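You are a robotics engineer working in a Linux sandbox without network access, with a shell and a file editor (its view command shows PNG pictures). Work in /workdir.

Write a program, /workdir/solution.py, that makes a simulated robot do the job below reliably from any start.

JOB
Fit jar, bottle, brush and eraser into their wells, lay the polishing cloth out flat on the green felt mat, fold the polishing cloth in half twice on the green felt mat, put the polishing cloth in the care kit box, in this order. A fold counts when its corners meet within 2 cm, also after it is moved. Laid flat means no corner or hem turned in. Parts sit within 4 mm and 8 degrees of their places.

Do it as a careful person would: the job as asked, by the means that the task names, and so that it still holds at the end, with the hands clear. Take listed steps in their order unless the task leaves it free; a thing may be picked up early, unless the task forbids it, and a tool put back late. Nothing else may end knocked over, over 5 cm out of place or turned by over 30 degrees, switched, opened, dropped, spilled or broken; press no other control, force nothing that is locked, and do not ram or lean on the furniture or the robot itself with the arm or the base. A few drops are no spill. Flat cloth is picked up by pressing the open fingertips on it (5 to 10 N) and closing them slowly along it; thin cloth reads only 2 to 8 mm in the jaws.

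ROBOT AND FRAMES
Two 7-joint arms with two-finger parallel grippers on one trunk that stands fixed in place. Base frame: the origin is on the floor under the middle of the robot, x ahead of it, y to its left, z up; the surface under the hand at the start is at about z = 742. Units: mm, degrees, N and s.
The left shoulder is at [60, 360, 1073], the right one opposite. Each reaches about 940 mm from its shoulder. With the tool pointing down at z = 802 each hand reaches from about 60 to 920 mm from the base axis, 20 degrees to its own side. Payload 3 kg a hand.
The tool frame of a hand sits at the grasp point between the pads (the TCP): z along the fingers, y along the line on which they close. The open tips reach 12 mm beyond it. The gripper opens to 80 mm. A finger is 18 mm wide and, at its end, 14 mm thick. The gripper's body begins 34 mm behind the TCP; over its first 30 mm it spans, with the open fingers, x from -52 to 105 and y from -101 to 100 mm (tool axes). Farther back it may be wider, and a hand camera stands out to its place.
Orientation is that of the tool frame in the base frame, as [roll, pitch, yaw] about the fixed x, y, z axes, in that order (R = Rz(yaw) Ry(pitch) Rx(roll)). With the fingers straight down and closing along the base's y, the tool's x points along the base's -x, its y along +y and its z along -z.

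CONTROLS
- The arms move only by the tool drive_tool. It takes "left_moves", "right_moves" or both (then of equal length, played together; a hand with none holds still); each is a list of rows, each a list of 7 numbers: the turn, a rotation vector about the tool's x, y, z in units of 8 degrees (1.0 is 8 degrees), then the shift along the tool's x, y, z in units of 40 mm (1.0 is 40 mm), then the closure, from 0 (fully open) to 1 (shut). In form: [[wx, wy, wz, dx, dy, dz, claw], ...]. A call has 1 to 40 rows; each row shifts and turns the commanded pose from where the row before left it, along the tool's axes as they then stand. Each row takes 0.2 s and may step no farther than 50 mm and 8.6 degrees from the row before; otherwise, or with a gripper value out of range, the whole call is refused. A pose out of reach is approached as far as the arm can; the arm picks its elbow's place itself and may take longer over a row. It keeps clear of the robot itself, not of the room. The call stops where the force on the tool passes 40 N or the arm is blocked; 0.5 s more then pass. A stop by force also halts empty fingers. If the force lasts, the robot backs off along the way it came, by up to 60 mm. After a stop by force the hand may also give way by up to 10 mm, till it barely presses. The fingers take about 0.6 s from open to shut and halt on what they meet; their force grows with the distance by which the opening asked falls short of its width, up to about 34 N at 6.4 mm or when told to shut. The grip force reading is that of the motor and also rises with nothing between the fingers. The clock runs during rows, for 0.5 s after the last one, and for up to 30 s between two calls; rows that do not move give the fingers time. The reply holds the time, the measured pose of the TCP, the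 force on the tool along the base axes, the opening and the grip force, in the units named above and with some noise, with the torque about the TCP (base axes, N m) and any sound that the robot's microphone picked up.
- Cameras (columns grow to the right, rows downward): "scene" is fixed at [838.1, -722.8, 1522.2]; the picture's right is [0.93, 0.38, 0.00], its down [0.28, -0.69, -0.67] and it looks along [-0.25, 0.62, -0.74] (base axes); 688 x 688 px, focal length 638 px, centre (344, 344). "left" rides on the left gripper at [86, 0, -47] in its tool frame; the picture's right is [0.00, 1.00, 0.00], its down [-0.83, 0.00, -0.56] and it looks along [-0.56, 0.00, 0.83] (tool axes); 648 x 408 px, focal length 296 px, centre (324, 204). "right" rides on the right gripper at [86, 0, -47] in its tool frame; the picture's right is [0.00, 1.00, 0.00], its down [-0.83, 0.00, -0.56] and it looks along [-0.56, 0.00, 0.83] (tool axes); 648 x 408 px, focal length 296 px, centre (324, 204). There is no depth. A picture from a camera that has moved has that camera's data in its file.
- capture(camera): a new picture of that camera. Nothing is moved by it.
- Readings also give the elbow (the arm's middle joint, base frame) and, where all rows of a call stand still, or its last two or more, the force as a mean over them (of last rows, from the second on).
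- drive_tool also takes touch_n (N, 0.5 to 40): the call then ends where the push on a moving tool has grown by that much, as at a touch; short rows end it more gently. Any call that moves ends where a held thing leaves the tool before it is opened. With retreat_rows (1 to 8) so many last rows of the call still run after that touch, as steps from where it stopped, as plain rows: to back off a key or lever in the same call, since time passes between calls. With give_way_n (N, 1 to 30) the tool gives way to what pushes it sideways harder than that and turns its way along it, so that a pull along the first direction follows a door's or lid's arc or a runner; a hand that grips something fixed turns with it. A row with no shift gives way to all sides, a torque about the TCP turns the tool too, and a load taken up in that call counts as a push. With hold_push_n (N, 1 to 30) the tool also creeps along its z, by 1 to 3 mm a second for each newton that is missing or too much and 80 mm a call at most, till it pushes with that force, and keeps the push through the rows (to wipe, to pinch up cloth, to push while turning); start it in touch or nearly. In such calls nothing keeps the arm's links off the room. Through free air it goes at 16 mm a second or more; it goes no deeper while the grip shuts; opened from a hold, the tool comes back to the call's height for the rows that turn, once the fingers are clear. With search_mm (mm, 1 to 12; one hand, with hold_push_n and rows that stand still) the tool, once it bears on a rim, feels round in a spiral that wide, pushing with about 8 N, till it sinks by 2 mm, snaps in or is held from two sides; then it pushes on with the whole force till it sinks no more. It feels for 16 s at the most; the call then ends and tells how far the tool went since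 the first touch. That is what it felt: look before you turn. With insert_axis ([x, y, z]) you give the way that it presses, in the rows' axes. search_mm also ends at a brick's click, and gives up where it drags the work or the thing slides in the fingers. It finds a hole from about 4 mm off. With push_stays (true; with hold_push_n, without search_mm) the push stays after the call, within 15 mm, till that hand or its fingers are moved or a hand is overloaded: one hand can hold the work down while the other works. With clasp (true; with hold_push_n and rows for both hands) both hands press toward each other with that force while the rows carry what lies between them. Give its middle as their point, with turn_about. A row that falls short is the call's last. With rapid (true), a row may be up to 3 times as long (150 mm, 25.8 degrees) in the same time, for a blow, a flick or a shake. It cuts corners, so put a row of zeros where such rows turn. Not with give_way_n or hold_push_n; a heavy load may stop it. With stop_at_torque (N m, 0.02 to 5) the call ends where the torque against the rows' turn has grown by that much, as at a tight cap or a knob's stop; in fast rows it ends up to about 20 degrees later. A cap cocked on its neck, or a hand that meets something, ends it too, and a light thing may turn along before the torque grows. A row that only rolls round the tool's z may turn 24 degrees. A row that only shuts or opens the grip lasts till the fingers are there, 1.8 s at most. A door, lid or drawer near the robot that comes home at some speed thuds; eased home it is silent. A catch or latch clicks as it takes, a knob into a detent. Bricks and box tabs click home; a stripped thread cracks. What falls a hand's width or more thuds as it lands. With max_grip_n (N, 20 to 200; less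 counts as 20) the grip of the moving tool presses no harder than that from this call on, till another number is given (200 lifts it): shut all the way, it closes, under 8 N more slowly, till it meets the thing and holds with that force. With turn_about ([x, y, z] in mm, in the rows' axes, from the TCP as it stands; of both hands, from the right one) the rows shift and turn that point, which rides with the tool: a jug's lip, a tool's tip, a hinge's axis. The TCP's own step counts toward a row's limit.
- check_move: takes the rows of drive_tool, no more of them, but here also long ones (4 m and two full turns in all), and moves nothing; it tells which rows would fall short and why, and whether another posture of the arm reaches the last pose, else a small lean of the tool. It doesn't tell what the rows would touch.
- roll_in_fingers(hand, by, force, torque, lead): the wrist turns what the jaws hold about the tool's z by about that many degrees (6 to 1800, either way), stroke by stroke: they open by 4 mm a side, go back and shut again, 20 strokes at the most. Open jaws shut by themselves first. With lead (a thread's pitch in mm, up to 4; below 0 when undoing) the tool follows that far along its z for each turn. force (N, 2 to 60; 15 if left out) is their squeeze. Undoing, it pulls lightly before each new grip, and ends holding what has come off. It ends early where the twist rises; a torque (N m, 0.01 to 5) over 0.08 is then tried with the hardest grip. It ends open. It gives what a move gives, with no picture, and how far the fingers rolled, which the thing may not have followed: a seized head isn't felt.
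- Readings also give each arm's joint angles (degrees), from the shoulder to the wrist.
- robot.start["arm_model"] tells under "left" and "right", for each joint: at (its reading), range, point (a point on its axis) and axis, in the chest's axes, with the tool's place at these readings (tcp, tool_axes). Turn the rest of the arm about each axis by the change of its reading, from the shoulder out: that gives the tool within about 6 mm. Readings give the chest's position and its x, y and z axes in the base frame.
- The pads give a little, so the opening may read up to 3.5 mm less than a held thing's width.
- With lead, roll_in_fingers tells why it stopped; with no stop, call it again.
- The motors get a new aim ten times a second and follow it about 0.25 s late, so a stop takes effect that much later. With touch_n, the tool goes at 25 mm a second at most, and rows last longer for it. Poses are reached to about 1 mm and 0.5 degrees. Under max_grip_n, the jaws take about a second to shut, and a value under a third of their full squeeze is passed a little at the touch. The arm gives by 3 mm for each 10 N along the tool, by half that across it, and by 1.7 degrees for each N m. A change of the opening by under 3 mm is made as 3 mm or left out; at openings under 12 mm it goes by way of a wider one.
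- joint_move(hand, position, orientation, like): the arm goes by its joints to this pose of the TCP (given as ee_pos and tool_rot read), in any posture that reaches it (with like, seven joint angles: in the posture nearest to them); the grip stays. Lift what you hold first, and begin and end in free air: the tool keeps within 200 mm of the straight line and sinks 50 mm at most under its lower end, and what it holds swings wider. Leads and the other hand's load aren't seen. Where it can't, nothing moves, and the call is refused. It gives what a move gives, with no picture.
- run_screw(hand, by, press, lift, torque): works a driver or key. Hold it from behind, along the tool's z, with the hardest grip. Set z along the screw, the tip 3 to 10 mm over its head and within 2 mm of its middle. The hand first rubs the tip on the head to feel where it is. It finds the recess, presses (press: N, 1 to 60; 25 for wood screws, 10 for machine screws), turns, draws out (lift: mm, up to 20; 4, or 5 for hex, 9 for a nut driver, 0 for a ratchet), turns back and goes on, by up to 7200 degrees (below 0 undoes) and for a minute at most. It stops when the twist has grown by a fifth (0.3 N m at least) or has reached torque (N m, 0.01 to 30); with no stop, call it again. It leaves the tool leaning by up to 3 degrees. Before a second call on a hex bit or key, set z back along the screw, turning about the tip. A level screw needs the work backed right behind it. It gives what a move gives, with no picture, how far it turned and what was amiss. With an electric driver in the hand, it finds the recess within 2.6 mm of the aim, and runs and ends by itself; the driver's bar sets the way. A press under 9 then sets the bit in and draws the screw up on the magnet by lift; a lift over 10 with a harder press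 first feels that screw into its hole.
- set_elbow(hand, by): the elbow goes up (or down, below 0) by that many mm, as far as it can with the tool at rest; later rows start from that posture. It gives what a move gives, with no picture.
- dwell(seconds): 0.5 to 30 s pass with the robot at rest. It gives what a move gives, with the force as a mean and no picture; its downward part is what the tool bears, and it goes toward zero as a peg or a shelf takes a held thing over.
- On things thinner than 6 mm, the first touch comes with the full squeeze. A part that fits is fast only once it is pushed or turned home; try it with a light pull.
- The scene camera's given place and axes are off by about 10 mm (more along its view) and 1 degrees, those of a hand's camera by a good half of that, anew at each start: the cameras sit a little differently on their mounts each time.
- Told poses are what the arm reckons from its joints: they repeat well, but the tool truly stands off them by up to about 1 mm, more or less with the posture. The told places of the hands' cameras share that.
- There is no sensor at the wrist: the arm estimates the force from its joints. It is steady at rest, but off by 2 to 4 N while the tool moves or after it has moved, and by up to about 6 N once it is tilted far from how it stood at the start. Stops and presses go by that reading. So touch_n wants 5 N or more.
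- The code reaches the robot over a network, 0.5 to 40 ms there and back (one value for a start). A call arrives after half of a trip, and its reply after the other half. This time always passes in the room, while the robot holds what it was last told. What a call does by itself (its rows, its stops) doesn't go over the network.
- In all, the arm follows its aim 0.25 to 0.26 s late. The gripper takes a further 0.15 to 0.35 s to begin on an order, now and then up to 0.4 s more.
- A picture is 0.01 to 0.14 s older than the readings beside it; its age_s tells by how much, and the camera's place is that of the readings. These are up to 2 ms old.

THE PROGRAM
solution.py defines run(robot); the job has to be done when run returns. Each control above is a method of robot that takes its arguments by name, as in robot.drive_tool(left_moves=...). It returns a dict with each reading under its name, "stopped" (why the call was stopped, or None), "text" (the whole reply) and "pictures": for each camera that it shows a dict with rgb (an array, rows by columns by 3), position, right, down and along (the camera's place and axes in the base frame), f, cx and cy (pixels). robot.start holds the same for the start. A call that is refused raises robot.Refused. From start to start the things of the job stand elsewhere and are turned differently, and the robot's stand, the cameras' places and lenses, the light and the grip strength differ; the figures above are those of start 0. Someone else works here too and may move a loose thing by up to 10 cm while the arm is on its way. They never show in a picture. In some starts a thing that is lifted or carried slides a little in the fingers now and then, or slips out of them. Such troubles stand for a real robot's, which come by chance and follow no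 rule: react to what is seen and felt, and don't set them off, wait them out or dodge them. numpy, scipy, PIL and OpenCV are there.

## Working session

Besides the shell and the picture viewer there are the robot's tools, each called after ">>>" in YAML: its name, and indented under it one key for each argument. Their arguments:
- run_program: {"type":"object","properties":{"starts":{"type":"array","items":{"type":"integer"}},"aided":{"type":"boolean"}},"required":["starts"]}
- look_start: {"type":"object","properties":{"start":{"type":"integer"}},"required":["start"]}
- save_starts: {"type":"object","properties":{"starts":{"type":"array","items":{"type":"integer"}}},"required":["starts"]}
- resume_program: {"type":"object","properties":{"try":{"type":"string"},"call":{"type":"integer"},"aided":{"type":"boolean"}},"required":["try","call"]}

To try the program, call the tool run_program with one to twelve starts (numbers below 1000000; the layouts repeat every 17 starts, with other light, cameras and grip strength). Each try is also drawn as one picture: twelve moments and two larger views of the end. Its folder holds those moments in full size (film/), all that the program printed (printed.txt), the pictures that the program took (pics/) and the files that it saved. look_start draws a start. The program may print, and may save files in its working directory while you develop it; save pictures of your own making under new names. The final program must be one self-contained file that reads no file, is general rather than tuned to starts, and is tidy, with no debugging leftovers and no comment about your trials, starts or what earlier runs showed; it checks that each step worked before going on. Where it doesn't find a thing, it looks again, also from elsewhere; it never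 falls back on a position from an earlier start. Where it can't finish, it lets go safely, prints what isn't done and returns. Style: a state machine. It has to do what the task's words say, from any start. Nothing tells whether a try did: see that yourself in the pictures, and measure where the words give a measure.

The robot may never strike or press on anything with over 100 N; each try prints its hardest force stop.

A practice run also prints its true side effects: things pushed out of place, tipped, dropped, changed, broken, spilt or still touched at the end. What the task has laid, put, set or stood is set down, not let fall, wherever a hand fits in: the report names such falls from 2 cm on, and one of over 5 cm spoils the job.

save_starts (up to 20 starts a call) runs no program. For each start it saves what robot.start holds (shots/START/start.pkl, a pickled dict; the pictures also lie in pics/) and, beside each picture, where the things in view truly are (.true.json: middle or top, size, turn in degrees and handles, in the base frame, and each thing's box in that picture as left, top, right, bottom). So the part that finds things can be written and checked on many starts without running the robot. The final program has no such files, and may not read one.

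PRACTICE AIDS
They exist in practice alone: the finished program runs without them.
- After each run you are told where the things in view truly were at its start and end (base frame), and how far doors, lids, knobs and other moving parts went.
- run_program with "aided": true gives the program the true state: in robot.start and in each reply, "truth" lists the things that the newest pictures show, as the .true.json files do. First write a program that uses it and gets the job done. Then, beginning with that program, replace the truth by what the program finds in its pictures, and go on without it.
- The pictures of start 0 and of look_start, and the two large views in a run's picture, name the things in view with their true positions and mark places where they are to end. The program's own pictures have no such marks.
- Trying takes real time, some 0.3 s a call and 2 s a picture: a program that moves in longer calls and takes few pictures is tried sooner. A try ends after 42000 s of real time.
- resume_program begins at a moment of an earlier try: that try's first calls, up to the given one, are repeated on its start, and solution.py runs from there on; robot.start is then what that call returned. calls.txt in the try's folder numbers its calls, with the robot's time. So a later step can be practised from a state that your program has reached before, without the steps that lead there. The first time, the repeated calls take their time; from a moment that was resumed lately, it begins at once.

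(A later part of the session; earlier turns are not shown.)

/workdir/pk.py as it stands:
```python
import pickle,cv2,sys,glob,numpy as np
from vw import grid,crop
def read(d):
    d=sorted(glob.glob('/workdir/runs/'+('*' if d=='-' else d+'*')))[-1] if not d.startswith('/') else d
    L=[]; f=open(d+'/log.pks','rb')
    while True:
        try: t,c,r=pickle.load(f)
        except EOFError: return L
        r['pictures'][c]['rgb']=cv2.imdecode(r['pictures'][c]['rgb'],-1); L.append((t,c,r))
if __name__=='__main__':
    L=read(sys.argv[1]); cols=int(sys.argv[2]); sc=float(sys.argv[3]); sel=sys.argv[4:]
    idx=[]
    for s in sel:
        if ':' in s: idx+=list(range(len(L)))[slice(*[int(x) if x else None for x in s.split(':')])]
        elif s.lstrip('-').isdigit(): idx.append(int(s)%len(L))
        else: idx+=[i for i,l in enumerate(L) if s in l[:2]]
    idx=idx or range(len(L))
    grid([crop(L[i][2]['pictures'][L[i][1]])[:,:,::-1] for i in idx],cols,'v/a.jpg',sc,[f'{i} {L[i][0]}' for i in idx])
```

>>> run_program:
  starts: [332,333,334,335,336,337,338,339,340,341,342,343]
  aided: true

```text
start 332: the program ran to its end; ended at 380 s after 262 calls; force stops 0; side effects: none; picture: runs/133_start332/film.png
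truly, at the start (base frame, mm): shoe cream jar middle [517.0, 17.0, 763.0], turned 84.0 degrees; sole wash bottle middle [618.0, -121.0, 788.0], turned 137.0 degrees; polish brush middle [494.0, -106.0, 760.0], turned -112.0 degrees; suede eraser middle [749.0, -63.0, 758.0], turned -33.0 degrees; polishing cloth middle [725.0, 167.0, 753.0], its own corners [[631.0, 265.0, 744.0], [546.0, 163.0, 743.0], [826.0, 99.0, 743.0], [900.0, 189.0, 748.0]], 39% lying open; green felt mat top [710.0, -115.0, 742.0], turned 90.0 degrees; care kit box top [616.0, -420.0, 746.0], turned -90.0 degrees; care kit box middle [655.0, -420.0, 755.0], turned -90.0 degrees; number one cube middle [580.0, 440.0, 754.0], turned -96.0 degrees; harbour style block middle [642.0, 445.0, 754.0], turned -87.0 degrees; dune style block middle [580.0, 530.0, 754.0], turned -90.0 degrees
truly, at the end (base frame, mm): shoe cream jar middle [758.0, -353.0, 771.0], turned 84.0 degrees; sole wash bottle middle [758.0, -412.0, 796.0], turned 137.0 degrees; polish brush middle [775.0, -476.0, 768.0], turned -90.0 degrees; suede eraser middle [736.0, -478.0, 766.0], turned -90.0 degrees; polishing cloth middle [597.0, -393.0, 752.0], its own corners [[539.0, -321.0, 747.0], [516.0, -322.0, 755.0], [516.0, -325.0, 747.0], [536.0, -329.0, 748.0]], 26% lying open; green felt mat top [710.0, -115.0, 742.0], turned 90.0 degrees; care kit box top [616.0, -420.0, 746.0], turned -90.0 degrees; number one cube middle [580.0, 440.0, 754.0], turned -96.0 degrees; dune style block middle [580.0, 530.0, 754.0], turned -90.0 degrees; harbour style block middle [642.0, 445.0, 754.0], turned -87.0 degrees; number zero cube middle [642.0, 530.0, 754.0], turned -82.0 degrees; care kit box middle [655.0, -420.0, 755.0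], turned -90.0 degrees
smooth_cloth smooth_cloth centre_cloth fold_once fold_twice square_packet take_packet stow_packet check_packet jog_packet check_packet check_parts Done.

start 333: the program ran to its end; ended at 438 s after 303 calls; force stops 0; side effects: none; picture: runs/133_start333/film.png
truly, at the start (base frame, mm): shoe cream jar middle [737.0, -102.0, 763.0], turned 55.0 degrees; sole wash bottle middle [649.0, -152.0, 788.0], turned -33.0 degrees; polish brush middle [583.0, -143.0, 760.0], turned -86.0 degrees; suede eraser middle [587.0, -61.0, 758.0], turned -165.0 degrees; polishing cloth middle [727.0, 243.0, 753.0], its own corners [[623.0, 332.0, 744.0], [550.0, 220.0, 743.0], [834.0, 187.0, 743.0], [899.0, 280.0, 749.0]], 39% lying open; green felt mat top [710.0, -15.0, 742.0], turned 90.0 degrees; care kit box top [616.0, -320.0, 746.0], turned -90.0 degrees; care kit box middle [655.0, -320.0, 755.0], turned -90.0 degrees; number one cube middle [580.0, 540.0, 754.0], turned -96.0 degrees; harbour style block middle [642.0, 545.0, 754.0], turned -87.0 degrees; sale header middle [780.0, 560.0, 781.0], turned -90.0 degrees; header rack middle [780.0, 560.0, 750.0], turned -90.0 degrees; dune style block middle [580.0, 630.0, 754.0], turned -90.0 degrees; number zero cube middle [642.0, 630.0, 754.0], turned -82.0 degrees; meadow style block middle [704.0, 630.0, 754.0], turned -88.0 degrees
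truly, at the end (base frame, mm): shoe cream jar middle [757.0, -254.0, 771.0], turned 54.0 degrees; sole wash bottle middle [758.0, -311.0, 796.0], turned -33.0 degrees; polish brush middle [773.0, -378.0, 768.0], turned -90.0 degrees; suede eraser middle [736.0, -378.0, 766.0], turned 90.0 degrees; polishing cloth middle [592.0, -291.0, 753.0], its own corners [[532.0, -221.0, 747.0], [516.0, -224.0, 760.0], [516.0, -221.0, 750.0], [520.0, -224.0, 748.0]], 26% lying open; green felt mat top [710.0, -15.0, 742.0], turned 90.0 degrees; care kit box top [616.0, -320.0, 746.0], turned -90.0 degrees; number one cube middle [580.0, 540.0, 754.0], turned -96.0 degrees; harbour style block middle [642.0, 545.0, 754.0], turned -87.0 degrees; care kit box middle [655.0, -320.0, 755.0], turned -90.0 degrees; sale header middle [780.0, 560.0, 781.0], turned -90.0 degrees
smooth_cloth smooth_cloth centre_cloth fold_once fold_twice fold_twice fold_twice square_packet take_packet stow_packet check_packet jog_packet check_packet check_parts Done.

start 334: the program ran to its end; ended at 370 s after 257 calls; force stops 1, the hardest at 52 N; side effects: none; picture: runs/133_start334/film.png
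truly, at the start (base frame, mm): shoe cream jar middle [764.0, -85.0, 763.0], turned 102.0 degrees; sole wash bottle middle [612.0, 65.0, 788.0], turned -176.0 degrees; polish brush middle [702.0, -7.0, 760.0], turned -34.0 degrees; suede eraser middle [555.0, 121.0, 758.0], turned -164.0 degrees; polishing cloth middle [719.0, 317.0, 753.0], its own corners [[605.0, 393.0, 744.0], [543.0, 277.0, 743.0], [832.0, 273.0, 743.0], [884.0, 377.0, 748.0]], 39% lying open; green felt mat top [710.0, 35.0, 742.0], turned 90.0 degrees; care kit box top [616.0, -270.0, 746.0], turned -90.0 degrees; care kit box middle [655.0, -270.0, 755.0], turned -90.0 degrees
truly, at the end (base frame, mm): shoe cream jar middle [757.0, -204.0, 771.0], turned 102.0 degrees; sole wash bottle middle [757.0, -262.0, 796.0], turned -176.0 degrees; polish brush middle [772.0, -328.0, 768.0], turned -90.0 degrees; suede eraser middle [734.0, -327.0, 766.0], turned 90.0 degrees; polishing cloth middle [593.0, -242.0, 751.0], its own corners [[524.0, -170.0, 747.0], [519.0, -170.0, 757.0], [516.0, -170.0, 750.0], [523.0, -176.0, 748.0]], 27% lying open; green felt mat top [710.0, 35.0, 742.0], turned 90.0 degrees; care kit box top [616.0, -269.0, 746.0], turned -90.0 degrees; number one cube middle [580.0, 590.0, 754.0], turned -96.0 degrees; harbour style block middle [642.0, 595.0, 754.0], turned -87.0 degrees; dune style block middle [580.0, 680.0, 754.0], turned -90.0 degrees; care kit box middle [655.0, -270.0, 755.0], turned -90.0 degrees; number zero cube middle [642.0, 680.0, 754.0], turned -82.0 degrees
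smooth_cloth smooth_cloth centre_cloth fold_once fold_twice square_packet take_packet stow_packet check_packet jog_packet check_packet check_parts Done.

start 335: the program ran to its end; ended at 448 s after 309 calls; force stops 2, the hardest at 55 N; side effects: none; picture: runs/133_start335/film.png
truly, at the start (base frame, mm): shoe cream jar middle [666.0, 25.0, 763.0], turned -87.0 degrees; sole wash bottle middle [520.0, -205.0, 788.0], turned 9.0 degrees; polish brush middle [651.0, -115.0, 760.0], turned 160.0 degrees; suede eraser middle [566.0, -117.0, 758.0], turned -175.0 degrees; polishing cloth middle [714.0, 209.0, 753.0], its own corners [[621.0, 310.0, 744.0], [534.0, 209.0, 743.0], [813.0, 140.0, 743.0], [889.0, 227.0, 749.0]], 39% lying open; green felt mat top [710.0, -65.0, 742.0], turned 90.0 degrees; care kit box top [616.0, -370.0, 746.0], turned -90.0 degrees; care kit box middle [655.0, -370.0, 755.0], turned -90.0 degrees; number one cube middle [580.0, 490.0, 754.0], turned -96.0 degrees; harbour style block middle [642.0, 495.0, 754.0], turned -87.0 degrees
truly, at the end (base frame, mm): shoe cream jar middle [758.0, -305.0, 771.0], turned -87.0 degrees; sole wash bottle middle [759.0, -363.0, 796.0], turned 8.0 degrees; polish brush middle [774.0, -429.0, 768.0], turned -90.0 degrees; suede eraser middle [736.0, -428.0, 766.0], turned 90.0 degrees; polishing cloth middle [589.0, -341.0, 750.0], its own corners [[516.0, -271.0, 747.0], [522.0, -271.0, 760.0], [518.0, -271.0, 750.0], [516.0, -272.0, 749.0]], 27% lying open; green felt mat top [710.0, -65.0, 742.0], turned 90.0 degrees; care kit box top [617.0, -370.0, 746.0], turned -90.0 degrees; number one cube middle [580.0, 490.0, 754.0], turned -96.0 degrees; dune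 style block middle [580.0, 580.0, 754.0], turned -90.0 degrees; harbour style block middle [642.0, 495.0, 754.0], turned -87.0 degrees; number zero cube middle [642.0, 580.0, 754.0], turned -82.0 degrees; care kit box middle [656.0, -370.0, 755.0], turned -90.0 degrees; meadow style block middle [704.0, 580.0, 754.0], turned -88.0 degrees; sale header middle [780.0, 510.0, 781.0], turned -90.0 degrees; header rack middle [780.0, 510.0, 750.0], turned -90.0 degrees
inspect_part smooth_cloth smooth_cloth centre_cloth fold_once fold_twice fold_twice square_packet take_packet stow_packet check_packet jog_packet check_packet check_parts Done.

start 336: the program ran to its end; ended at 391 s after 269 calls; force stops 0; side effects: none; picture: runs/133_start336/film.png
truly, at the start (base frame, mm): shoe cream jar middle [706.0, 68.0, 763.0], turned 170.0 degrees; sole wash bottle middle [784.0, -79.0, 788.0], turned -11.0 degrees; polish brush middle [726.0, -147.0, 760.0], turned -179.0 degrees; suede eraser middle [636.0, 80.0, 758.0], turned 128.0 degrees; polishing cloth middle [753.0, 277.0, 753.0], its own corners [[628.0, 331.0, 744.0], [587.0, 206.0, 743.0], [872.0, 253.0, 743.0], [907.0, 363.0, 749.0]], 39% lying open; green felt mat top [760.0, -15.0, 742.0], turned 90.0 degrees; care kit box top [666.0, -320.0, 746.0], turned -90.0 degrees; care kit box middle [705.0, -320.0, 755.0], turned -90.0 degrees; number one cube middle [630.0, 540.0, 754.0], turned -96.0 degrees; harbour style block middle [692.0, 545.0, 754.0], turned -87.0 degrees
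truly, at the end (base frame, mm): shoe cream jar middle [807.0, -254.0, 771.0], turned 171.0 degrees; sole wash bottle middle [808.0, -313.0, 796.0], turned -11.0 degrees; polish brush middle [824.0, -378.0, 768.0], turned -90.0 degrees; suede eraser middle [785.0, -379.0, 766.0], turned 90.0 degrees; polishing cloth middle [644.0, -293.0, 751.0], its own corners [[573.0, -221.0, 747.0], [572.0, -221.0, 757.0], [566.0, -221.0, 750.0], [572.0, -228.0, 748.0]], 26% lying open; green felt mat top [760.0, -15.0, 742.0], turned 90.0 degrees; care kit box top [666.0, -320.0, 746.0], turned -90.0 degrees; number one cube middle [630.0, 540.0, 754.0], turned -96.0 degrees; dune style block middle [630.0, 630.0, 754.0], turned -90.0 degrees; harbour style block middle [692.0, 545.0, 754.0], turned -87.0 degrees; number zero cube middle [692.0, 630.0, 754.0], turned -82.0 degrees; care kit box middle [705.0, -320.0, 755.0], turned -90.0 degrees
smooth_cloth smooth_cloth centre_cloth fold_once fold_twice square_packet take_packet stow_packet check_packet jog_packet check_packet check_parts Done.

start 337: the program ran to its end; ended at 652 s after 478 calls; force stops 0; side effects: none; picture: runs/133_start337/film.png
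truly, at the start (base frame, mm): shoe cream jar middle [715.0, -62.0, 763.0], turned 164.0 degrees; sole wash bottle middle [607.0, -32.0, 788.0], turned -163.0 degrees; polish brush middle [508.0, -128.0, 760.0], turned 117.0 degrees; suede eraser middle [784.0, -142.0, 758.0], turned -76.0 degrees; polishing cloth middle [694.0, 143.0, 753.0], its own corners [[587.0, 227.0, 744.0], [517.0, 114.0, 743.0], [805.0, 93.0, 743.0], [864.0, 192.0, 750.0]], 39% lying open; green felt mat top [710.0, -115.0, 742.0], turned 90.0 degrees; care kit box top [616.0, -420.0, 746.0], turned -90.0 degrees; care kit box middle [655.0, -420.0, 755.0], turned -90.0 degrees; number one cube middle [580.0, 440.0, 754.0], turned -96.0 degrees; harbour style block middle [642.0, 445.0, 754.0], turned -87.0 degrees
truly, at the end (base frame, mm): shoe cream jar middle [757.0, -354.0, 771.0], turned 166.0 degrees; sole wash bottle middle [688.0, -376.0, 763.0], turned 180.0 degrees; polish brush middle [508.0, -128.0, 760.0], turned 117.0 degrees; suede eraser middle [784.0, -142.0, 758.0], turned -76.0 degrees; polishing cloth middle [694.0, 143.0, 753.0], its own corners [[587.0, 227.0, 744.0], [517.0, 114.0, 743.0], [805.0, 93.0, 743.0], [864.0, 192.0, 750.0]], 39% lying open; green felt mat top [710.0, -115.0, 742.0], turned 90.0 degrees; care kit box top [616.0, -420.0, 746.0], turned -90.0 degrees; number one cube middle [580.0, 440.0, 754.0], turned -96.0 degrees; dune style block middle [580.0, 530.0, 754.0], turned -90.0 degrees; harbour style block middle [642.0, 445.0, 754.0], turned -87.0 degrees; number zero cube middle [642.0, 530.0, 754.0], turned -82.0 degrees; care kit box middle [655.0, -420.0, 755.0], turned -90.0 degrees; meadow style block middle [704.0, 530.0, 754.0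], turned -88.0 degrees; sale header middle [780.0, 460.0, 781.0], turned -90.0 degrees; header rack middle [780.0, 460.0, 750.0], turned -90.0 degrees
inspect_part inspect_part search_part inspect_part search_part inspect_part search_part inspect_part search_part inspect_part search_part inspect_part search_part inspect_part search_part inspect_part search_part inspect_part search_part inspect_part search_part inspect_part search_part inspect_part search_part inspect_part search_part inspect_part search_part Stopped: inspect_part does not succeed.
Not done: fit the bottle, fit the brush, fit the eraser, lay the cloth flat, fold it once, fold it a second time, put it in the box.

start 338: the program ran to its end; ended at 430 s after 280 calls; force stops 0; side effects: none; picture: runs/133_start338/film.png
truly, at the start (base frame, mm): shoe cream jar middle [718.0, -70.0, 763.0], turned -51.0 degrees; sole wash bottle middle [577.0, 77.0, 788.0], turned -21.0 degrees; polish brush middle [578.0, -12.0, 760.0], turned -5.0 degrees; suede eraser middle [709.0, 53.0, 758.0], turned -177.0 degrees; polishing cloth middle [725.0, 266.0, 753.0], its own corners [[624.0, 358.0, 744.0], [546.0, 250.0, 743.0], [830.0, 207.0, 743.0], [899.0, 296.0, 750.0]], 39% lying open; green felt mat top [710.0, 35.0, 742.0], turned 90.0 degrees; care kit box top [616.0, -270.0, 746.0], turned -90.0 degrees; care kit box middle [655.0, -270.0, 755.0], turned -90.0 degrees; number one cube middle [580.0, 590.0, 754.0], turned -96.0 degrees; harbour style block middle [642.0, 595.0, 754.0], turned -87.0 degrees; sale header middle [780.0, 610.0, 781.0], turned -90.0 degrees; header rack middle [780.0, 610.0, 750.0], turned -90.0 degrees
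truly, at the end (base frame, mm): shoe cream jar middle [757.0, -205.0, 771.0], turned -51.0 degrees; sole wash bottle middle [758.0, -261.0, 796.0], turned -22.0 degrees; polish brush middle [773.0, -328.0, 768.0], turned 90.0 degrees; suede eraser middle [735.0, -328.0, 766.0], turned 90.0 degrees; polishing cloth middle [589.0, -242.0, 750.0], its own corners [[516.0, -171.0, 747.0], [516.0, -172.0, 755.0], [516.0, -182.0, 750.0], [517.0, -171.0, 749.0]], 27% lying open; green felt mat top [710.0, 35.0, 742.0], turned 90.0 degrees; care kit box top [616.0, -270.0, 746.0], turned -90.0 degrees; number one cube middle [580.0, 590.0, 754.0], turned -96.0 degrees; harbour style block middle [642.0, 595.0, 754.0], turned -87.0 degrees; dune style block middle [580.0, 680.0, 754.0], turned -90.0 degrees; care kit box middle [655.0, -270.0, 755.0], turned -90.0 degrees; number zero cube middle [642.0, 680.0, 754.0], turned -82.0 degrees
smooth_cloth smooth_cloth centre_cloth fold_once fold_twice fold_twice square_packet take_packet stow_packet check_packet jog_packet check_packet check_parts Done.

start 339: the program ran to its end; ended at 436 s after 304 calls; force stops 0; side effects: none; picture: runs/133_start339/film.png
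truly, at the start (base frame, mm): shoe cream jar middle [576.0, -161.0, 763.0], turned -24.0 degrees; sole wash bottle middle [564.0, -26.0, 788.0], turned 89.0 degrees; polish brush middle [755.0, -20.0, 760.0], turned 97.0 degrees; suede eraser middle [730.0, -126.0, 758.0], turned -45.0 degrees; polishing cloth middle [741.0, 130.0, 753.0], its own corners [[636.0, 217.0, 744.0], [563.0, 106.0, 743.0], [849.0, 75.0, 743.0], [914.0, 169.0, 750.0]], 39% lying open; green felt mat top [710.0, -65.0, 742.0], turned 90.0 degrees; care kit box top [616.0, -370.0, 746.0], turned -90.0 degrees; care kit box middle [655.0, -370.0, 755.0], turned -90.0 degrees; number one cube middle [580.0, 490.0, 754.0], turned -96.0 degrees; harbour style block middle [642.0, 495.0, 754.0], turned -87.0 degrees
truly, at the end (base frame, mm): shoe cream jar middle [757.0, -303.0, 771.0], turned -19.0 degrees; sole wash bottle middle [758.0, -361.0, 796.0], turned 89.0 degrees; polish brush middle [773.0, -427.0, 768.0], turned 90.0 degrees; suede eraser middle [735.0, -428.0, 766.0], turned -90.0 degrees; polishing cloth middle [597.0, -343.0, 752.0], its own corners [[550.0, -271.0, 747.0], [516.0, -277.0, 752.0], [516.0, -277.0, 747.0], [542.0, -273.0, 750.0]], 26% lying open; green felt mat top [710.0, -65.0, 742.0], turned 90.0 degrees; care kit box top [616.0, -370.0, 746.0], turned -90.0 degrees; number one cube middle [580.0, 490.0, 754.0], turned -96.0 degrees; harbour style block middle [642.0, 495.0, 754.0], turned -87.0 degrees; care kit box middle [655.0, -370.0, 755.0], turned -90.0 degrees
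inspect_part inspect_part smooth_cloth smooth_cloth centre_cloth fold_once fold_twice square_packet take_packet stow_packet check_packet jog_packet check_packet check_parts Done.

start 340: the program ran to its end; ended at 658 s after 485 calls; force stops 0; side effects: none; picture: runs/133_start340/film.png
truly, at the start (base frame, mm): shoe cream jar middle [779.0, 176.0, 763.0], turned 117.0 degrees; sole wash bottle middle [700.0, -105.0, 788.0], turned -44.0 degrees; polish brush middle [730.0, 13.0, 760.0], turned -164.0 degrees; suede eraser middle [550.0, 39.0, 758.0], turned -73.0 degrees; polishing cloth middle [722.0, 338.0, 753.0], its own corners [[606.0, 411.0, 744.0], [550.0, 291.0, 743.0], [836.0, 298.0, 743.0], [887.0, 401.0, 749.0]], 40% lying open; green felt mat top [710.0, 35.0, 742.0], turned 90.0 degrees; care kit box top [616.0, -270.0, 746.0], turned -90.0 degrees; care kit box middle [655.0, -270.0, 755.0], turned -90.0 degrees; number one cube middle [580.0, 590.0, 754.0], turned -96.0 degrees
truly, at the end (base frame, mm): shoe cream jar middle [757.0, -203.0, 771.0], turned 104.0 degrees; sole wash bottle middle [757.0, -261.0, 796.0], turned -44.0 degrees; polish brush middle [773.0, -329.0, 768.0], turned -90.0 degrees; suede eraser middle [735.0, -327.0, 766.0], turned -90.0 degrees; polishing cloth middle [590.0, -242.0, 751.0], its own corners [[520.0, -171.0, 747.0], [520.0, -171.0, 763.0], [516.0, -171.0, 750.0], [519.0, -173.0, 748.0]], 26% lying open; green felt mat top [710.0, 35.0, 742.0], turned 90.0 degrees; care kit box top [616.0, -270.0, 746.0], turned -90.0 degrees; care kit box middle [655.0, -270.0, 755.0], turned -90.0 degrees
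stand_part inspect_part smooth_cloth smooth_cloth centre_cloth fold_once fold_twice fold_twice fold_twice square_packet take_packet stow_packet check_packet jog_packet check_packet check_parts Done.

start 341: the program ran to its end; ended at 411 s after 283 calls; force stops 0; side effects: none; picture: runs/133_start341/film.png
truly, at the start (base frame, mm): shoe cream jar middle [771.0, 137.0, 763.0], turned 8.0 degrees; sole wash bottle middle [644.0, 92.0, 788.0], turned 176.0 degrees; polish brush middle [727.0, -63.0, 760.0], turned -42.0 degrees; suede eraser middle [636.0, -26.0, 758.0], turned 113.0 degrees; polishing cloth middle [732.0, 289.0, 753.0], its own corners [[635.0, 385.0, 744.0], [553.0, 282.0, 743.0], [834.0, 224.0, 743.0], [907.0, 314.0, 749.0]], 39% lying open; green felt mat top [710.0, 35.0, 742.0], turned 90.0 degrees; care kit box top [616.0, -270.0, 746.0], turned -90.0 degrees; care kit box middle [655.0, -270.0, 755.0], turned -90.0 degrees; number one cube middle [580.0, 590.0, 754.0], turned -96.0 degrees; harbour style block middle [642.0, 595.0, 754.0], turned -87.0 degrees; sale header middle [780.0, 610.0, 781.0], turned -90.0 degrees; header rack middle [780.0, 610.0, 750.0], turned -90.0 degrees; dune style block middle [580.0, 680.0, 754.0], turned -90.0 degrees; number zero cube middle [642.0, 680.0, 754.0], turned -82.0 degrees
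truly, at the end (base frame, mm): shoe cream jar middle [758.0, -205.0, 771.0], turned 3.0 degrees; sole wash bottle middle [758.0, -262.0, 796.0], turned 176.0 degrees; polish brush middle [773.0, -328.0, 768.0], turned -91.0 degrees; suede eraser middle [735.0, -328.0, 766.0], turned 90.0 degrees; polishing cloth middle [588.0, -242.0, 750.0], its own corners [[516.0, -171.0, 747.0], [519.0, -172.0, 759.0], [516.0, -173.0, 758.0], [516.0, -174.0, 752.0]], 27% lying open; green felt mat top [710.0, 35.0, 742.0], turned 90.0 degrees; care kit box top [616.0, -270.0, 746.0], turned -90.0 degrees; number one cube middle [580.0, 590.0, 754.0], turned -96.0 degrees; harbour style block middle [642.0, 595.0, 754.0], turned -87.0 degrees; dune style block middle [580.0, 680.0, 754.0], turned -90.0 degrees; care kit box middle [655.0, -270.0, 755.0], turned -90.0 degrees; number zero cube middle [642.0, 680.0, 754.0], turned -82.0 degrees
stand_part inspect_part smooth_cloth smooth_cloth centre_cloth fold_once fold_twice square_packet take_packet stow_packet check_packet jog_packet check_packet check_parts Done.

start 342: the program ran to its end; ended at 500 s after 350 calls; force stops 0; side effects: none; picture: runs/133_start342/film.png
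truly, at the start (base frame, mm): shoe cream jar middle [651.0, -90.0, 763.0], turned 116.0 degrees; sole wash bottle middle [700.0, 81.0, 788.0], turned -176.0 degrees; polish brush middle [536.0, -148.0, 760.0], turned -88.0 degrees; suede eraser middle [670.0, -206.0, 758.0], turned -46.0 degrees; polishing cloth middle [694.0, 240.0, 753.0], its own corners [[586.0, 324.0, 744.0], [517.0, 210.0, 743.0], [804.0, 189.0, 743.0], [865.0, 286.0, 746.0]], 40% lying open; green felt mat top [710.0, -65.0, 742.0], turned 90.0 degrees; care kit box top [616.0, -370.0, 746.0], turned -90.0 degrees; care kit box middle [655.0, -370.0, 755.0], turned -90.0 degrees
truly, at the end (base frame, mm): shoe cream jar middle [759.0, -306.0, 771.0], turned 113.0 degrees; sole wash bottle middle [759.0, -363.0, 796.0], turned -176.0 degrees; polish brush middle [774.0, -430.0, 768.0], turned -90.0 degrees; suede eraser middle [735.0, -429.0, 766.0], turned 90.0 degrees; polishing cloth middle [595.0, -343.0, 754.0], its own corners [[533.0, -271.0, 747.0], [538.0, -271.0, 754.0], [517.0, -273.0, 748.0], [530.0, -272.0, 749.0]], 25% lying open; green felt mat top [710.0, -65.0, 742.0], turned 90.0 degrees; care kit box top [617.0, -371.0, 746.0], turned -90.0 degrees; number one cube middle [580.0, 490.0, 754.0], turned -96.0 degrees; dune style block middle [580.0, 580.0, 754.0], turned -90.0 degrees; harbour style block middle [642.0, 495.0, 754.0], turned -87.0 degrees; number zero cube middle [642.0, 580.0, 754.0], turned -82.0 degrees; care kit box middle [656.0, -371.0, 755.0], turned -90.0 degrees; meadow style block middle [704.0, 580.0, 754.0], turned -88.0 degrees; sale header middle [780.0, 510.0, 781.0], turned -90.0 degrees; header rack middle [780.0, 510.0, 750.0], turned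 -90.0 degrees
inspect_part stand_part inspect_part stand_part inspect_part smooth_cloth smooth_cloth centre_cloth fold_once fold_twice square_packet square_packet take_packet stow_packet check_packet jog_packet check_packet check_parts Done.

start 343: the program ran to its end; ended at 378 s after 259 calls; force stops 0; side effects: none; picture: runs/133_start343/film.png
truly, at the start (base frame, mm): shoe cream jar middle [721.0, 160.0, 763.0], turned -170.0 degrees; sole wash bottle middle [563.0, -6.0, 788.0], turned 32.0 degrees; polish brush middle [727.0, 20.0, 760.0], turned -111.0 degrees; suede eraser middle [626.0, 75.0, 758.0], turned 134.0 degrees; polishing cloth middle [722.0, 270.0, 753.0], its own corners [[614.0, 352.0, 744.0], [546.0, 240.0, 743.0], [833.0, 219.0, 743.0], [892.0, 317.0, 747.0]], 38% lying open; green felt mat top [710.0, 35.0, 742.0], turned 90.0 degrees; care kit box top [616.0, -270.0, 746.0], turned -90.0 degrees; care kit box middle [655.0, -270.0, 755.0], turned -90.0 degrees; number one cube middle [580.0, 590.0, 754.0], turned -96.0 degrees
truly, at the end (base frame, mm): shoe cream jar middle [758.0, -204.0, 771.0], turned -170.0 degrees; sole wash bottle middle [757.0, -262.0, 796.0], turned 32.0 degrees; polish brush middle [773.0, -328.0, 768.0], turned -90.0 degrees; suede eraser middle [735.0, -328.0, 766.0], turned 90.0 degrees; polishing cloth middle [593.0, -242.0, 751.0], its own corners [[532.0, -171.0, 747.0], [519.0, -172.0, 756.0], [517.0, -172.0, 755.0], [528.0, -172.0, 748.0]], 26% lying open; green felt mat top [710.0, 35.0, 742.0], turned 90.0 degrees; care kit box top [616.0, -270.0, 746.0], turned -90.0 degrees; care kit box middle [655.0, -270.0, 755.0], turned -90.0 degrees
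smooth_cloth smooth_cloth centre_cloth fold_once fold_twice square_packet take_packet stow_packet check_packet jog_packet check_packet check_parts Done.
```

```bash
cd /workdir && python3 rep.py 133_ && python3 lay.py 133_ && cat lay.py && cat pt.py && cat cz.py
```

```text
332 380s t4 i5 | sm2 ce F1 F2 tp jog | f1 9/5 | 5.2/3.6 | pp26 tp26 ck24 ck24 |  
333 438s t4 i4 | sm2 ce F1 F23 tp jog | f1 10/6 8/21 | 4.5/6.8 6.5/2.2 6.8/3.5 | pp18 tp19 ck17 ck20 |  
334 370s t4 i4 | sm2 ce F1 F2 tp jog | f1 9/5 | 5.9/3.4 | pp19 tp21 ck12 ck11 | F2#172  
335 448s t5 i5 insp | sm2 ce F1 F22 tp jog | f1 8/3 8/9 | 9.7/15.0 6.7/6.9 | pp13 tp14 ck19 ck14 | F2#196 F2#198  
336 391s t4 i4 | sm2 ce F1 F2 tp jog | f1 8/5 9/5 | 5.5/3.3 | pp15 tp15 ck12 ck11 |  
337 651s t4 i1 insp insp SEARCH insp SEARCH insp SEARCH insp SEARCH insp SEARCH insp SEARCH insp SEARCH insp SEARCH insp SEARCH insp SEARCH insp SEARCH insp SEARCH insp SEARCH insp SEARCH |  | f1 | | | inspect_part does not succeed. 
338 430s t4 i4 | sm2 ce F1 F22 tp jog | f1 8/5 9/6 | 5.9/2.6 5.5/3.3 | pp16 tp15 ck13 ck11 |  
339 435s t6 i4 insp insp | sm2 ce F1 F2 tp jog | f1 9/7 | 4.9/3.5 | pp35 tp37 ck32 ck34 |  
340 658s t5 i4 stand insp | sm2 ce F1 F23 tp jog | f1 8/3 9/12 | 4.6/3.6 9.2/5.0 5.6/7.9 | pp18 tp17 ck16 ck16 |  
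341 410s t5 i4 stand insp | sm2 ce F1 F2 tp jog | f1 9/5 | 5.5/3.5 | pp11 tp14 ck18 ck12 |  
342 499s t7 i6 insp stand insp stand insp | sm2 ce F1 F2 tp jog | f1 8/3 | 5.1/3.5 | pp17 pp17 tp15 ck24 ck21 |  
343 377s t4 i4 | sm2 ce F1 F2 tp jog | f1 10/5 | 5.9/3.4 | pp26 tp21 ck13 ck17 |  
133 332     4,  6  23, 13  16, 11 | -10,  8  11, 21   5, 18 |  -4,  8  13, 19  16, 17 | 26 24 24
133 333     6,  4  12,  5   2, 12 |  -6, 10   1, 10  -5, 12 |   6, 11  11, 11   9, 13 | 19 17 20
133 334     8,  0  17,  3  14,  3 |  -5,  5   6,  4   3,  0 |  -4,  5   6,  6   4,  4 | 21 12 11
133 335     0,  1  -1,  1  -4,  1 | -10,  3 -10,  0 -14, -4 |  -1,  1  -1, -1  -4, -4 | 14 19 14
133 336     4,  1  13,  7   8,  6 |  -6,  6   5,  5  -1, -1 |  -4,  6   5,  5   1,  1 | 15 12 11
133 338     2, -1   4,  7  -1,  5 |  -6,  2  -8, 11 -10,  4 |  -1, -1  -8,  8  -1,  1 | 15 13 11
133 339     4,  6  24, 28  16, 28 | -12,  8  11, 30   1, 31 |   4,  7  20, 28  20, 28 | 37 32 34
133 340     4,  0   9,  6   7,  3 |  -6,  1   0,  8  -5,  1 |  -1,  2   3,  3   0,  0 | 17 16 16
133 341     2,  2   1,  1  -1,  1 |  -8,  7  -9,  5 -13,  3 |  -2,  2  -1,  1  -3, -1 | 14 18 12
133 342     6,  1  12,  9   5,  2 |  -6,  4   2, 18  -9, -2 |   1,  3  10, 13  -4, -4 | 15 24 21
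133 343     4,  3  11, 14   7, 17 |  -8,  4  -1, 11  -5,  9 |   2,  4  10, 11   8, 10 | 21 13 17
median      4,  1  12,  7   7,  5 |  -6,  5   1, 10  -5,  3 |  -1,  4   6,  8   1,  1 |
sd          2,  2   8,  7   6,  8 |   2,  3   7,  8   6, 10 |   3,  3   7,  8   8, 10 |
# python3 lay.py run...: layers' corners relative to the bottom one (along, across the diagonal), before the stow, after it, at the end
import sys,glob,re,numpy as np
A=[]
for r in sys.argv[1:]:
  for d in sorted(glob.glob('/workdir/runs/'+r+'*'),key=lambda d:int(d.split('start')[-1])):
    st='';b=a=e=None
    for l in open(d+'/trace.txt'):
        if l.startswith('=='): st=l.split()[1]
        m=re.match(r'\s+truth polishing cloth (\[\[.*\]\])',l)
        if m:
            C=np.array(eval(m[1]),float)
            if st in('place_packet','square_packet','take_packet'): b=C
            elif st in('check_packet','jog_packet','check_parts'):
                a=C if a is None else a; e=C
    if b is None or a is None: continue
    def loc(C,y):
        u=np.array([np.cos(np.radians(y)),np.sin(np.radians(y))]); D=(C-C[0])[[3,2,1],:2]; return np.c_[D@u,D@[-u[1],u[0]]]
    sp=lambda C:np.linalg.norm(C[:,None]-C[None],axis=2).max()
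    B,Aa,E=loc(b,45),loc(a,135),loc(e,135); A.append((B,Aa,E))
    f=lambda M:' '.join('%3d,%3d'%tuple(v) for v in M.round())
    print(d.split('/')[-1].replace('_start',' ').ljust(9),f(B),'|',f(Aa),'|',f(E),'| %d %d %d'%(sp(b),sp(a),sp(e)))
A=np.array(A); print('median   ',*[f(M)+' |' for M in np.median(A,0)]); print('sd       ',*[f(M)+' |' for M in np.std(A,0)])
# python3 pt.py COLS SCALE state tag:cam,tag:cam run run ...
import sys
from pk import read
from vw import grid
ims=[];lab=[]
for r in sys.argv[4:]:
    L=read(r)
    for w in sys.argv[3].split(','):
        t,c,*n=w.split(':'); m=[i for i,x in enumerate(L) if x[0]==t and x[1][0]==c]
        if not m: continue
        i=m[int(n[0]) if n else -1]; im=L[i][2]['pictures'][L[i][1]]['rgb'][:,:,::-1]
        if c=='s':
            import cv2; im=cv2.resize(im[180:490,60:552],(648,408))
        ims.append(im); lab.append(f'{r} {i} {t}')
grid(ims,int(sys.argv[1]),'v/a.jpg',float(sys.argv[2]),lab)
# python3 cz.py COLS SCALE tag:cam:n,... runs : crops round the orange cloth
import sys,cv2,numpy as np
from pk import read
from vw import grid
ims=[];lab=[]
for r in sys.argv[4:]:
    L=read(r)
    for w in sys.argv[3].split(','):
        t,c,*n=w.split(':'); m=[i for i,x in enumerate(L) if x[0]==t and (c=='*' or x[1][0]==c)]
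        if not m or (n and int(n[0])>=len(m)): ims.append(np.zeros((300,300,3),np.uint8)); lab.append(r[4:]+' none'); continue
        i=m[int(n[0]) if n else -1]; im=L[i][2]['pictures'][L[i][1]]['rgb'][:,:,::-1].copy()
        b,g,rr=cv2.split(im.astype(float)); k=((rr-g)/(rr+g+10)>0.17)&((g-b)/(rr+g+10)>0.08)
        n_,lb,stt,ce=cv2.connectedComponentsWithStats(k.astype(np.uint8)); j=1+np.argmax(stt[1:,4]); x,y,w_,h,_=stt[j]
        s=max(w_,h)*0.62; cx,cy=x+w_/2,y+h/2; M=np.array([[150/s,0,150-cx*150/s],[0,150/s,150-cy*150/s]])
        ims.append(cv2.warpAffine(im,M,(300,300),flags=cv2.INTER_CUBIC)); lab.append(f'{r.split("start")[-1]} {i} {t[:8]}')
grid(ims,int(sys.argv[1]),'v/a.jpg',float(sys.argv[2]),lab)
```

```bash
cd /workdir && python3 lay.py 101_ 105_ 109_ | tail -40; for s in 332 339 343 335 341 336; do echo == $s; grep -h "@ \(Dlift\|over\|risen\|after\)" runs/133_start$s/trace.txt | tail -4; done
```

```text
101 245     2,  2  -4,  1  -5, -4 | -10,  6 -15,  4 -19, -2 |   0,  0  -1,  1  -6, -5 | 14 22 14
101 246     8,  1   5, -5   1, -6 |  -5,  6  -8,  1 -12, -2 |   1,  3  -1,  1  -4, -2 | 12 16 11
101 247     7,  7   6, 11 -14, 18 |  -1,  9   1, 15 -18, 19 |   4,  6   0, 10  -5, 15 | 28 29 20
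101 248     9, -1  10, -6   6, -6 |  -5,  6  -6,  3  -9, -5 |  -4,  4  -1,  1  -2, -4 | 14 13 10
101 249     7,  0   3, -3   1, -5 |  -4,  6  -9,  4 -13, -1 |   5,  5   2,  4  -2, -1 | 15 16 12
101 250     1,  3  -2, -1  -3, -6 |  -8,  7 -17,  6 -22, -1 |   4,  4   4,  5  -1, -1 | 14 25 13
101 251     0,  0  -1,  2  -4,  4 | -16, 11 -11,  9 -10,  6 |  10, 10  11, 11   8,  8 | 12 19 15
101 252     7, -3  -1, -3  -5, -5 |  -6,  2 -16,  4 -20, -3 |   4,  4   0,  4  -2, -1 | 15 22 12
101 253    10, -4   1,  6  -8,  5 |  -6,  1 -15, 12 -21,  8 |   4,  4   8, 13   6, 13 | 22 25 17
101 254    11, -1   4,  4  -4,  2 |  -4,  6 -14, 13 -18,  8 |   2,  2  10, 10   5,  8 | 18 20 23
101 255     0,  1  -1,  4  -6,  1 |  -9,  6 -11,  6 -17,  4 |   4,  4   4,  4  -1,  1 | 12 20 9
101 256     1,  1   0,  1  -6,  0 |  -8,  6 -11,  3 -16, -1 |   6,  6   4,  4   1,  1 | 11 18 9
105 263     4,  1  25, 26  23, 21 | -11,  5  13, 36   8, 31 |   4,  4  26, 33  28, 31 | 36 39 42
105 265     1,  1   1,  6 -11, -4 |  -8,  6 -12,  9 -21,  0 |   5,  5   6,  7  -1, -1 | 16 25 15
105 268     6,  4  11,  6   6,  6 |  -2,  8   6,  6   2,  4 |   1,  7   7,  7   4,  4 | 15 12 15
105 271     1,  3   8,  4   0,  6 |  -8,  9  -1,  6  -8,  4 |   3,  8   6,  6   2,  5 | 14 12 11
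105 272     1,  3  -1,  4  -8,  3 | -11,  8 -17, 10 -23,  5 |   4,  4   0,  7  -6,  3 | 13 25 11
105 280     0,  0  -4,  2  -8,  1 |  -9,  6 -18, 13 -24, 11 |   6,  6   8, 13   4, 10 | 14 28 16
105 282     4, -1  -1,  4  -8,  4 |  -7,  6 -12,  8 -19,  6 |   4,  4   2,  5  -3,  4 | 17 22 11
105 285     1,  1  -1,  1  -6,  1 |  -9,  4 -14,  3 -20,  1 |   4,  4   3,  3   0,  1 | 11 22 10
105 288     1,  4  -4,  4 -11,  6 |  -8,  6 -15,  8 -22,  5 |   6,  6   4,  7  -1,  3 | 17 26 13
105 289     2,  2  -1,  3  -8,  5 |  -9,  8 -10,  4 -16,  1 |   3,  3   1,  3  -4,  1 | 16 20 12
105 297     0, -1   2,  5  -2, 11 | -11,  6  -8, 12 -16, 13 |  -3,  1  -6,  6 -11, 11 | 14 21 17
105 314     3,  3   1,  4  -2, -2 |  -9,  6 -14,  7 -15, -5 |   0,  1  -3,  4  -6, -6 | 9 17 11
109 315    -1,  3  -1,  6  -5,  1 |  -9,  6  -9,  4 -18,-28 |  -3,  3  -1,  1 -21,-21 | 11 36 30
109 316     7,  0   6,  4  -4, -1 |  -6, -4  -8, -4 -20,-24 |   3, -3   1, -1 -13,-19 | 13 31 24
109 317     3,  1  -5,  2  -8,  3 |  -8,  4 -21,  7 -25,  2 |   5,  5  -1,  6  -3,  1 | 14 26 11
109 318     0,  1   2,  1  -3,  0 |  -9,  4  -6,  2 -13,-28 |  -2,  2  -1,  1  -2,-19 | 18 32 21
109 319     2,  2  -1, -1  -8, -5 | -10,  7 -21,  7 -29,  1 |   6,  6   1,  5  -6, -1 | 15 31 16
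109 321    -1,  1  -1, -1  -7,  3 | -11,  8 -13,  6 -21,  6 |   3,  3   2,  2  -3,  1 | 16 25 12
109 322     4,  1   9, -4   7,  0 |  -9,  5   1,  1  -2, -1 |  -6,  6   4,  4   1,  3 | 16 13 13
109 323     2,  1  -3,  1  -6, -1 |  -7,  6 -17,  1 -19, -2 |   1,  1  -4,  0  -6, -3 | 13 21 16
109 1002    2,  1   1,  0   0,  0 |  -6,  4  -8,  4 -12, -1 |   2,  2   2,  2   0,  0 | 14 16 11
109 1004    3, -1   4,  1   1,  5 |  -6,  6  -1,  8  -5,  8 |   5,  6   9,  9   7,  8 | 16 12 17
109 1006    4,  2  -1,  4  -3,  3 |  -9,  5 -14,  6 -17,  3 |   0,  0  -2,  2  -2, -1 | 12 19 9
median      2,  1   0,  2  -5,  1 |  -8,  6 -11,  6 -18,  1 |   4,  4   2,  4  -2,  1 |
sd          3,  2   6,  5   6,  6 |   3,  3   7,  6   8, 11 |   3,  2   6,  6   8,  9 |
== 332
   @ Dlift [[672, 241, 743], [664, -6, 776], [677, -11, 782], [672, 250, 744]] 810.0 o [3.6] [543, -7, 791]
   @ over [[666, 255, 743], [668, 206, 751], [681, 202, 758], [664, 263, 744]] 785.0 o [3.6] [547, 207, 766]
   @ risen [[666, 257, 743], [668, 213, 750], [674, 281, 743], [665, 263, 743]] 786.0 o [7.2] [546, 182, 802]
   @ after [[668, 265, 743], [672, 282, 760], [680, 289, 743], [667, 272, 743]] 762.0 o [60.0] [547, 210, 804]
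== 339
   @ Dlift [[671, 250, 743], [663, 2, 775], [657, 1, 796], [674, 259, 743]] 805.0 o [3.5] [541, 2, 792]
   @ over [[670, 253, 743], [665, 216, 750], [660, 216, 771], [672, 260, 744]] 780.0 o [3.5] [545, 218, 767]
   @ risen [[670, 255, 743], [660, 278, 753], [669, 288, 743], [672, 263, 744]] 766.0 o [5.6] [544, 193, 803]
   @ after [[671, 266, 743], [661, 298, 751], [672, 300, 743], [674, 274, 744]] 761.0 o [60.2] [544, 220, 805]
== 343
   @ Dlift [[665, 249, 743], [660, -2, 774], [662, -2, 782], [668, 257, 743]] 808.0 o [3.4] [536, -1, 793]
   @ over [[666, 245, 743], [662, 214, 751], [665, 215, 758], [669, 252, 745]] 783.0 o [3.4] [538, 216, 769]
   @ risen [[668, 245, 743], [655, 265, 755], [664, 266, 743], [671, 251, 743]] 767.0 o [5.0] [538, 191, 804]
   @ after [[669, 257, 743], [657, 280, 751], [666, 280, 744], [672, 265, 744]] 766.0 o [59.8] [538, 218, 806]
== 335
   @ Dlift [[670, 248, 743], [662, 4, 773], [665, 2, 780], [676, 254, 744]] 799.0 o [6.9] [538, 5, 793]
   @ over [[669, 251, 743], [672, 209, 750], [674, 208, 754], [675, 256, 745]] 772.0 o [6.9] [547, 212, 766]
   @ risen [[669, 251, 743], [674, 244, 764], [676, 254, 746], [675, 257, 744]] 767.0 o [5.5] [546, 187, 802]
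   @ after [[672, 264, 743], [677, 264, 757], [679, 267, 746], [678, 270, 744]] 762.0 o [59.8] [548, 214, 804]
== 341
   @ Dlift [[667, 248, 743], [656, -2, 774], [662, -2, 781], [671, 257, 743]] 807.0 o [3.5] [532, 1, 792]
   @ over [[666, 251, 743], [666, 214, 750], [671, 213, 755], [669, 259, 743]] 781.0 o [3.7] [542, 217, 766]
   @ risen [[666, 252, 743], [663, 255, 759], [672, 260, 755], [669, 260, 744]] 770.0 o [6.7] [540, 192, 802]
   @ after [[666, 266, 743], [665, 273, 751], [672, 276, 746], [670, 274, 745]] 766.0 o [60.0] [542, 220, 804]
== 336
   @ Dlift [[701, 273, 743], [699, 21, 773], [690, 21, 794], [705, 281, 743]] 807.0 o [3.3] [575, 20, 791]
   @ over [[699, 272, 743], [703, 235, 750], [692, 235, 771], [704, 277, 745]] 787.0 o [3.3] [578, 235, 773]
   @ risen [[700, 272, 743], [703, 276, 758], [706, 282, 745], [705, 278, 744]] 775.0 o [5.9] [575, 208, 802]
   @ after [[700, 282, 743], [705, 290, 752], [707, 292, 746], [705, 288, 744]] 766.0 o [60.3] [576, 234, 805]
```

```bash
cd /workdir && python3 pt.py 4 0.62 Dlift:r,over:r,risen:r,after:r 133_start332 133_start339 133_start335 133_start341
```

```text
(no output)
```

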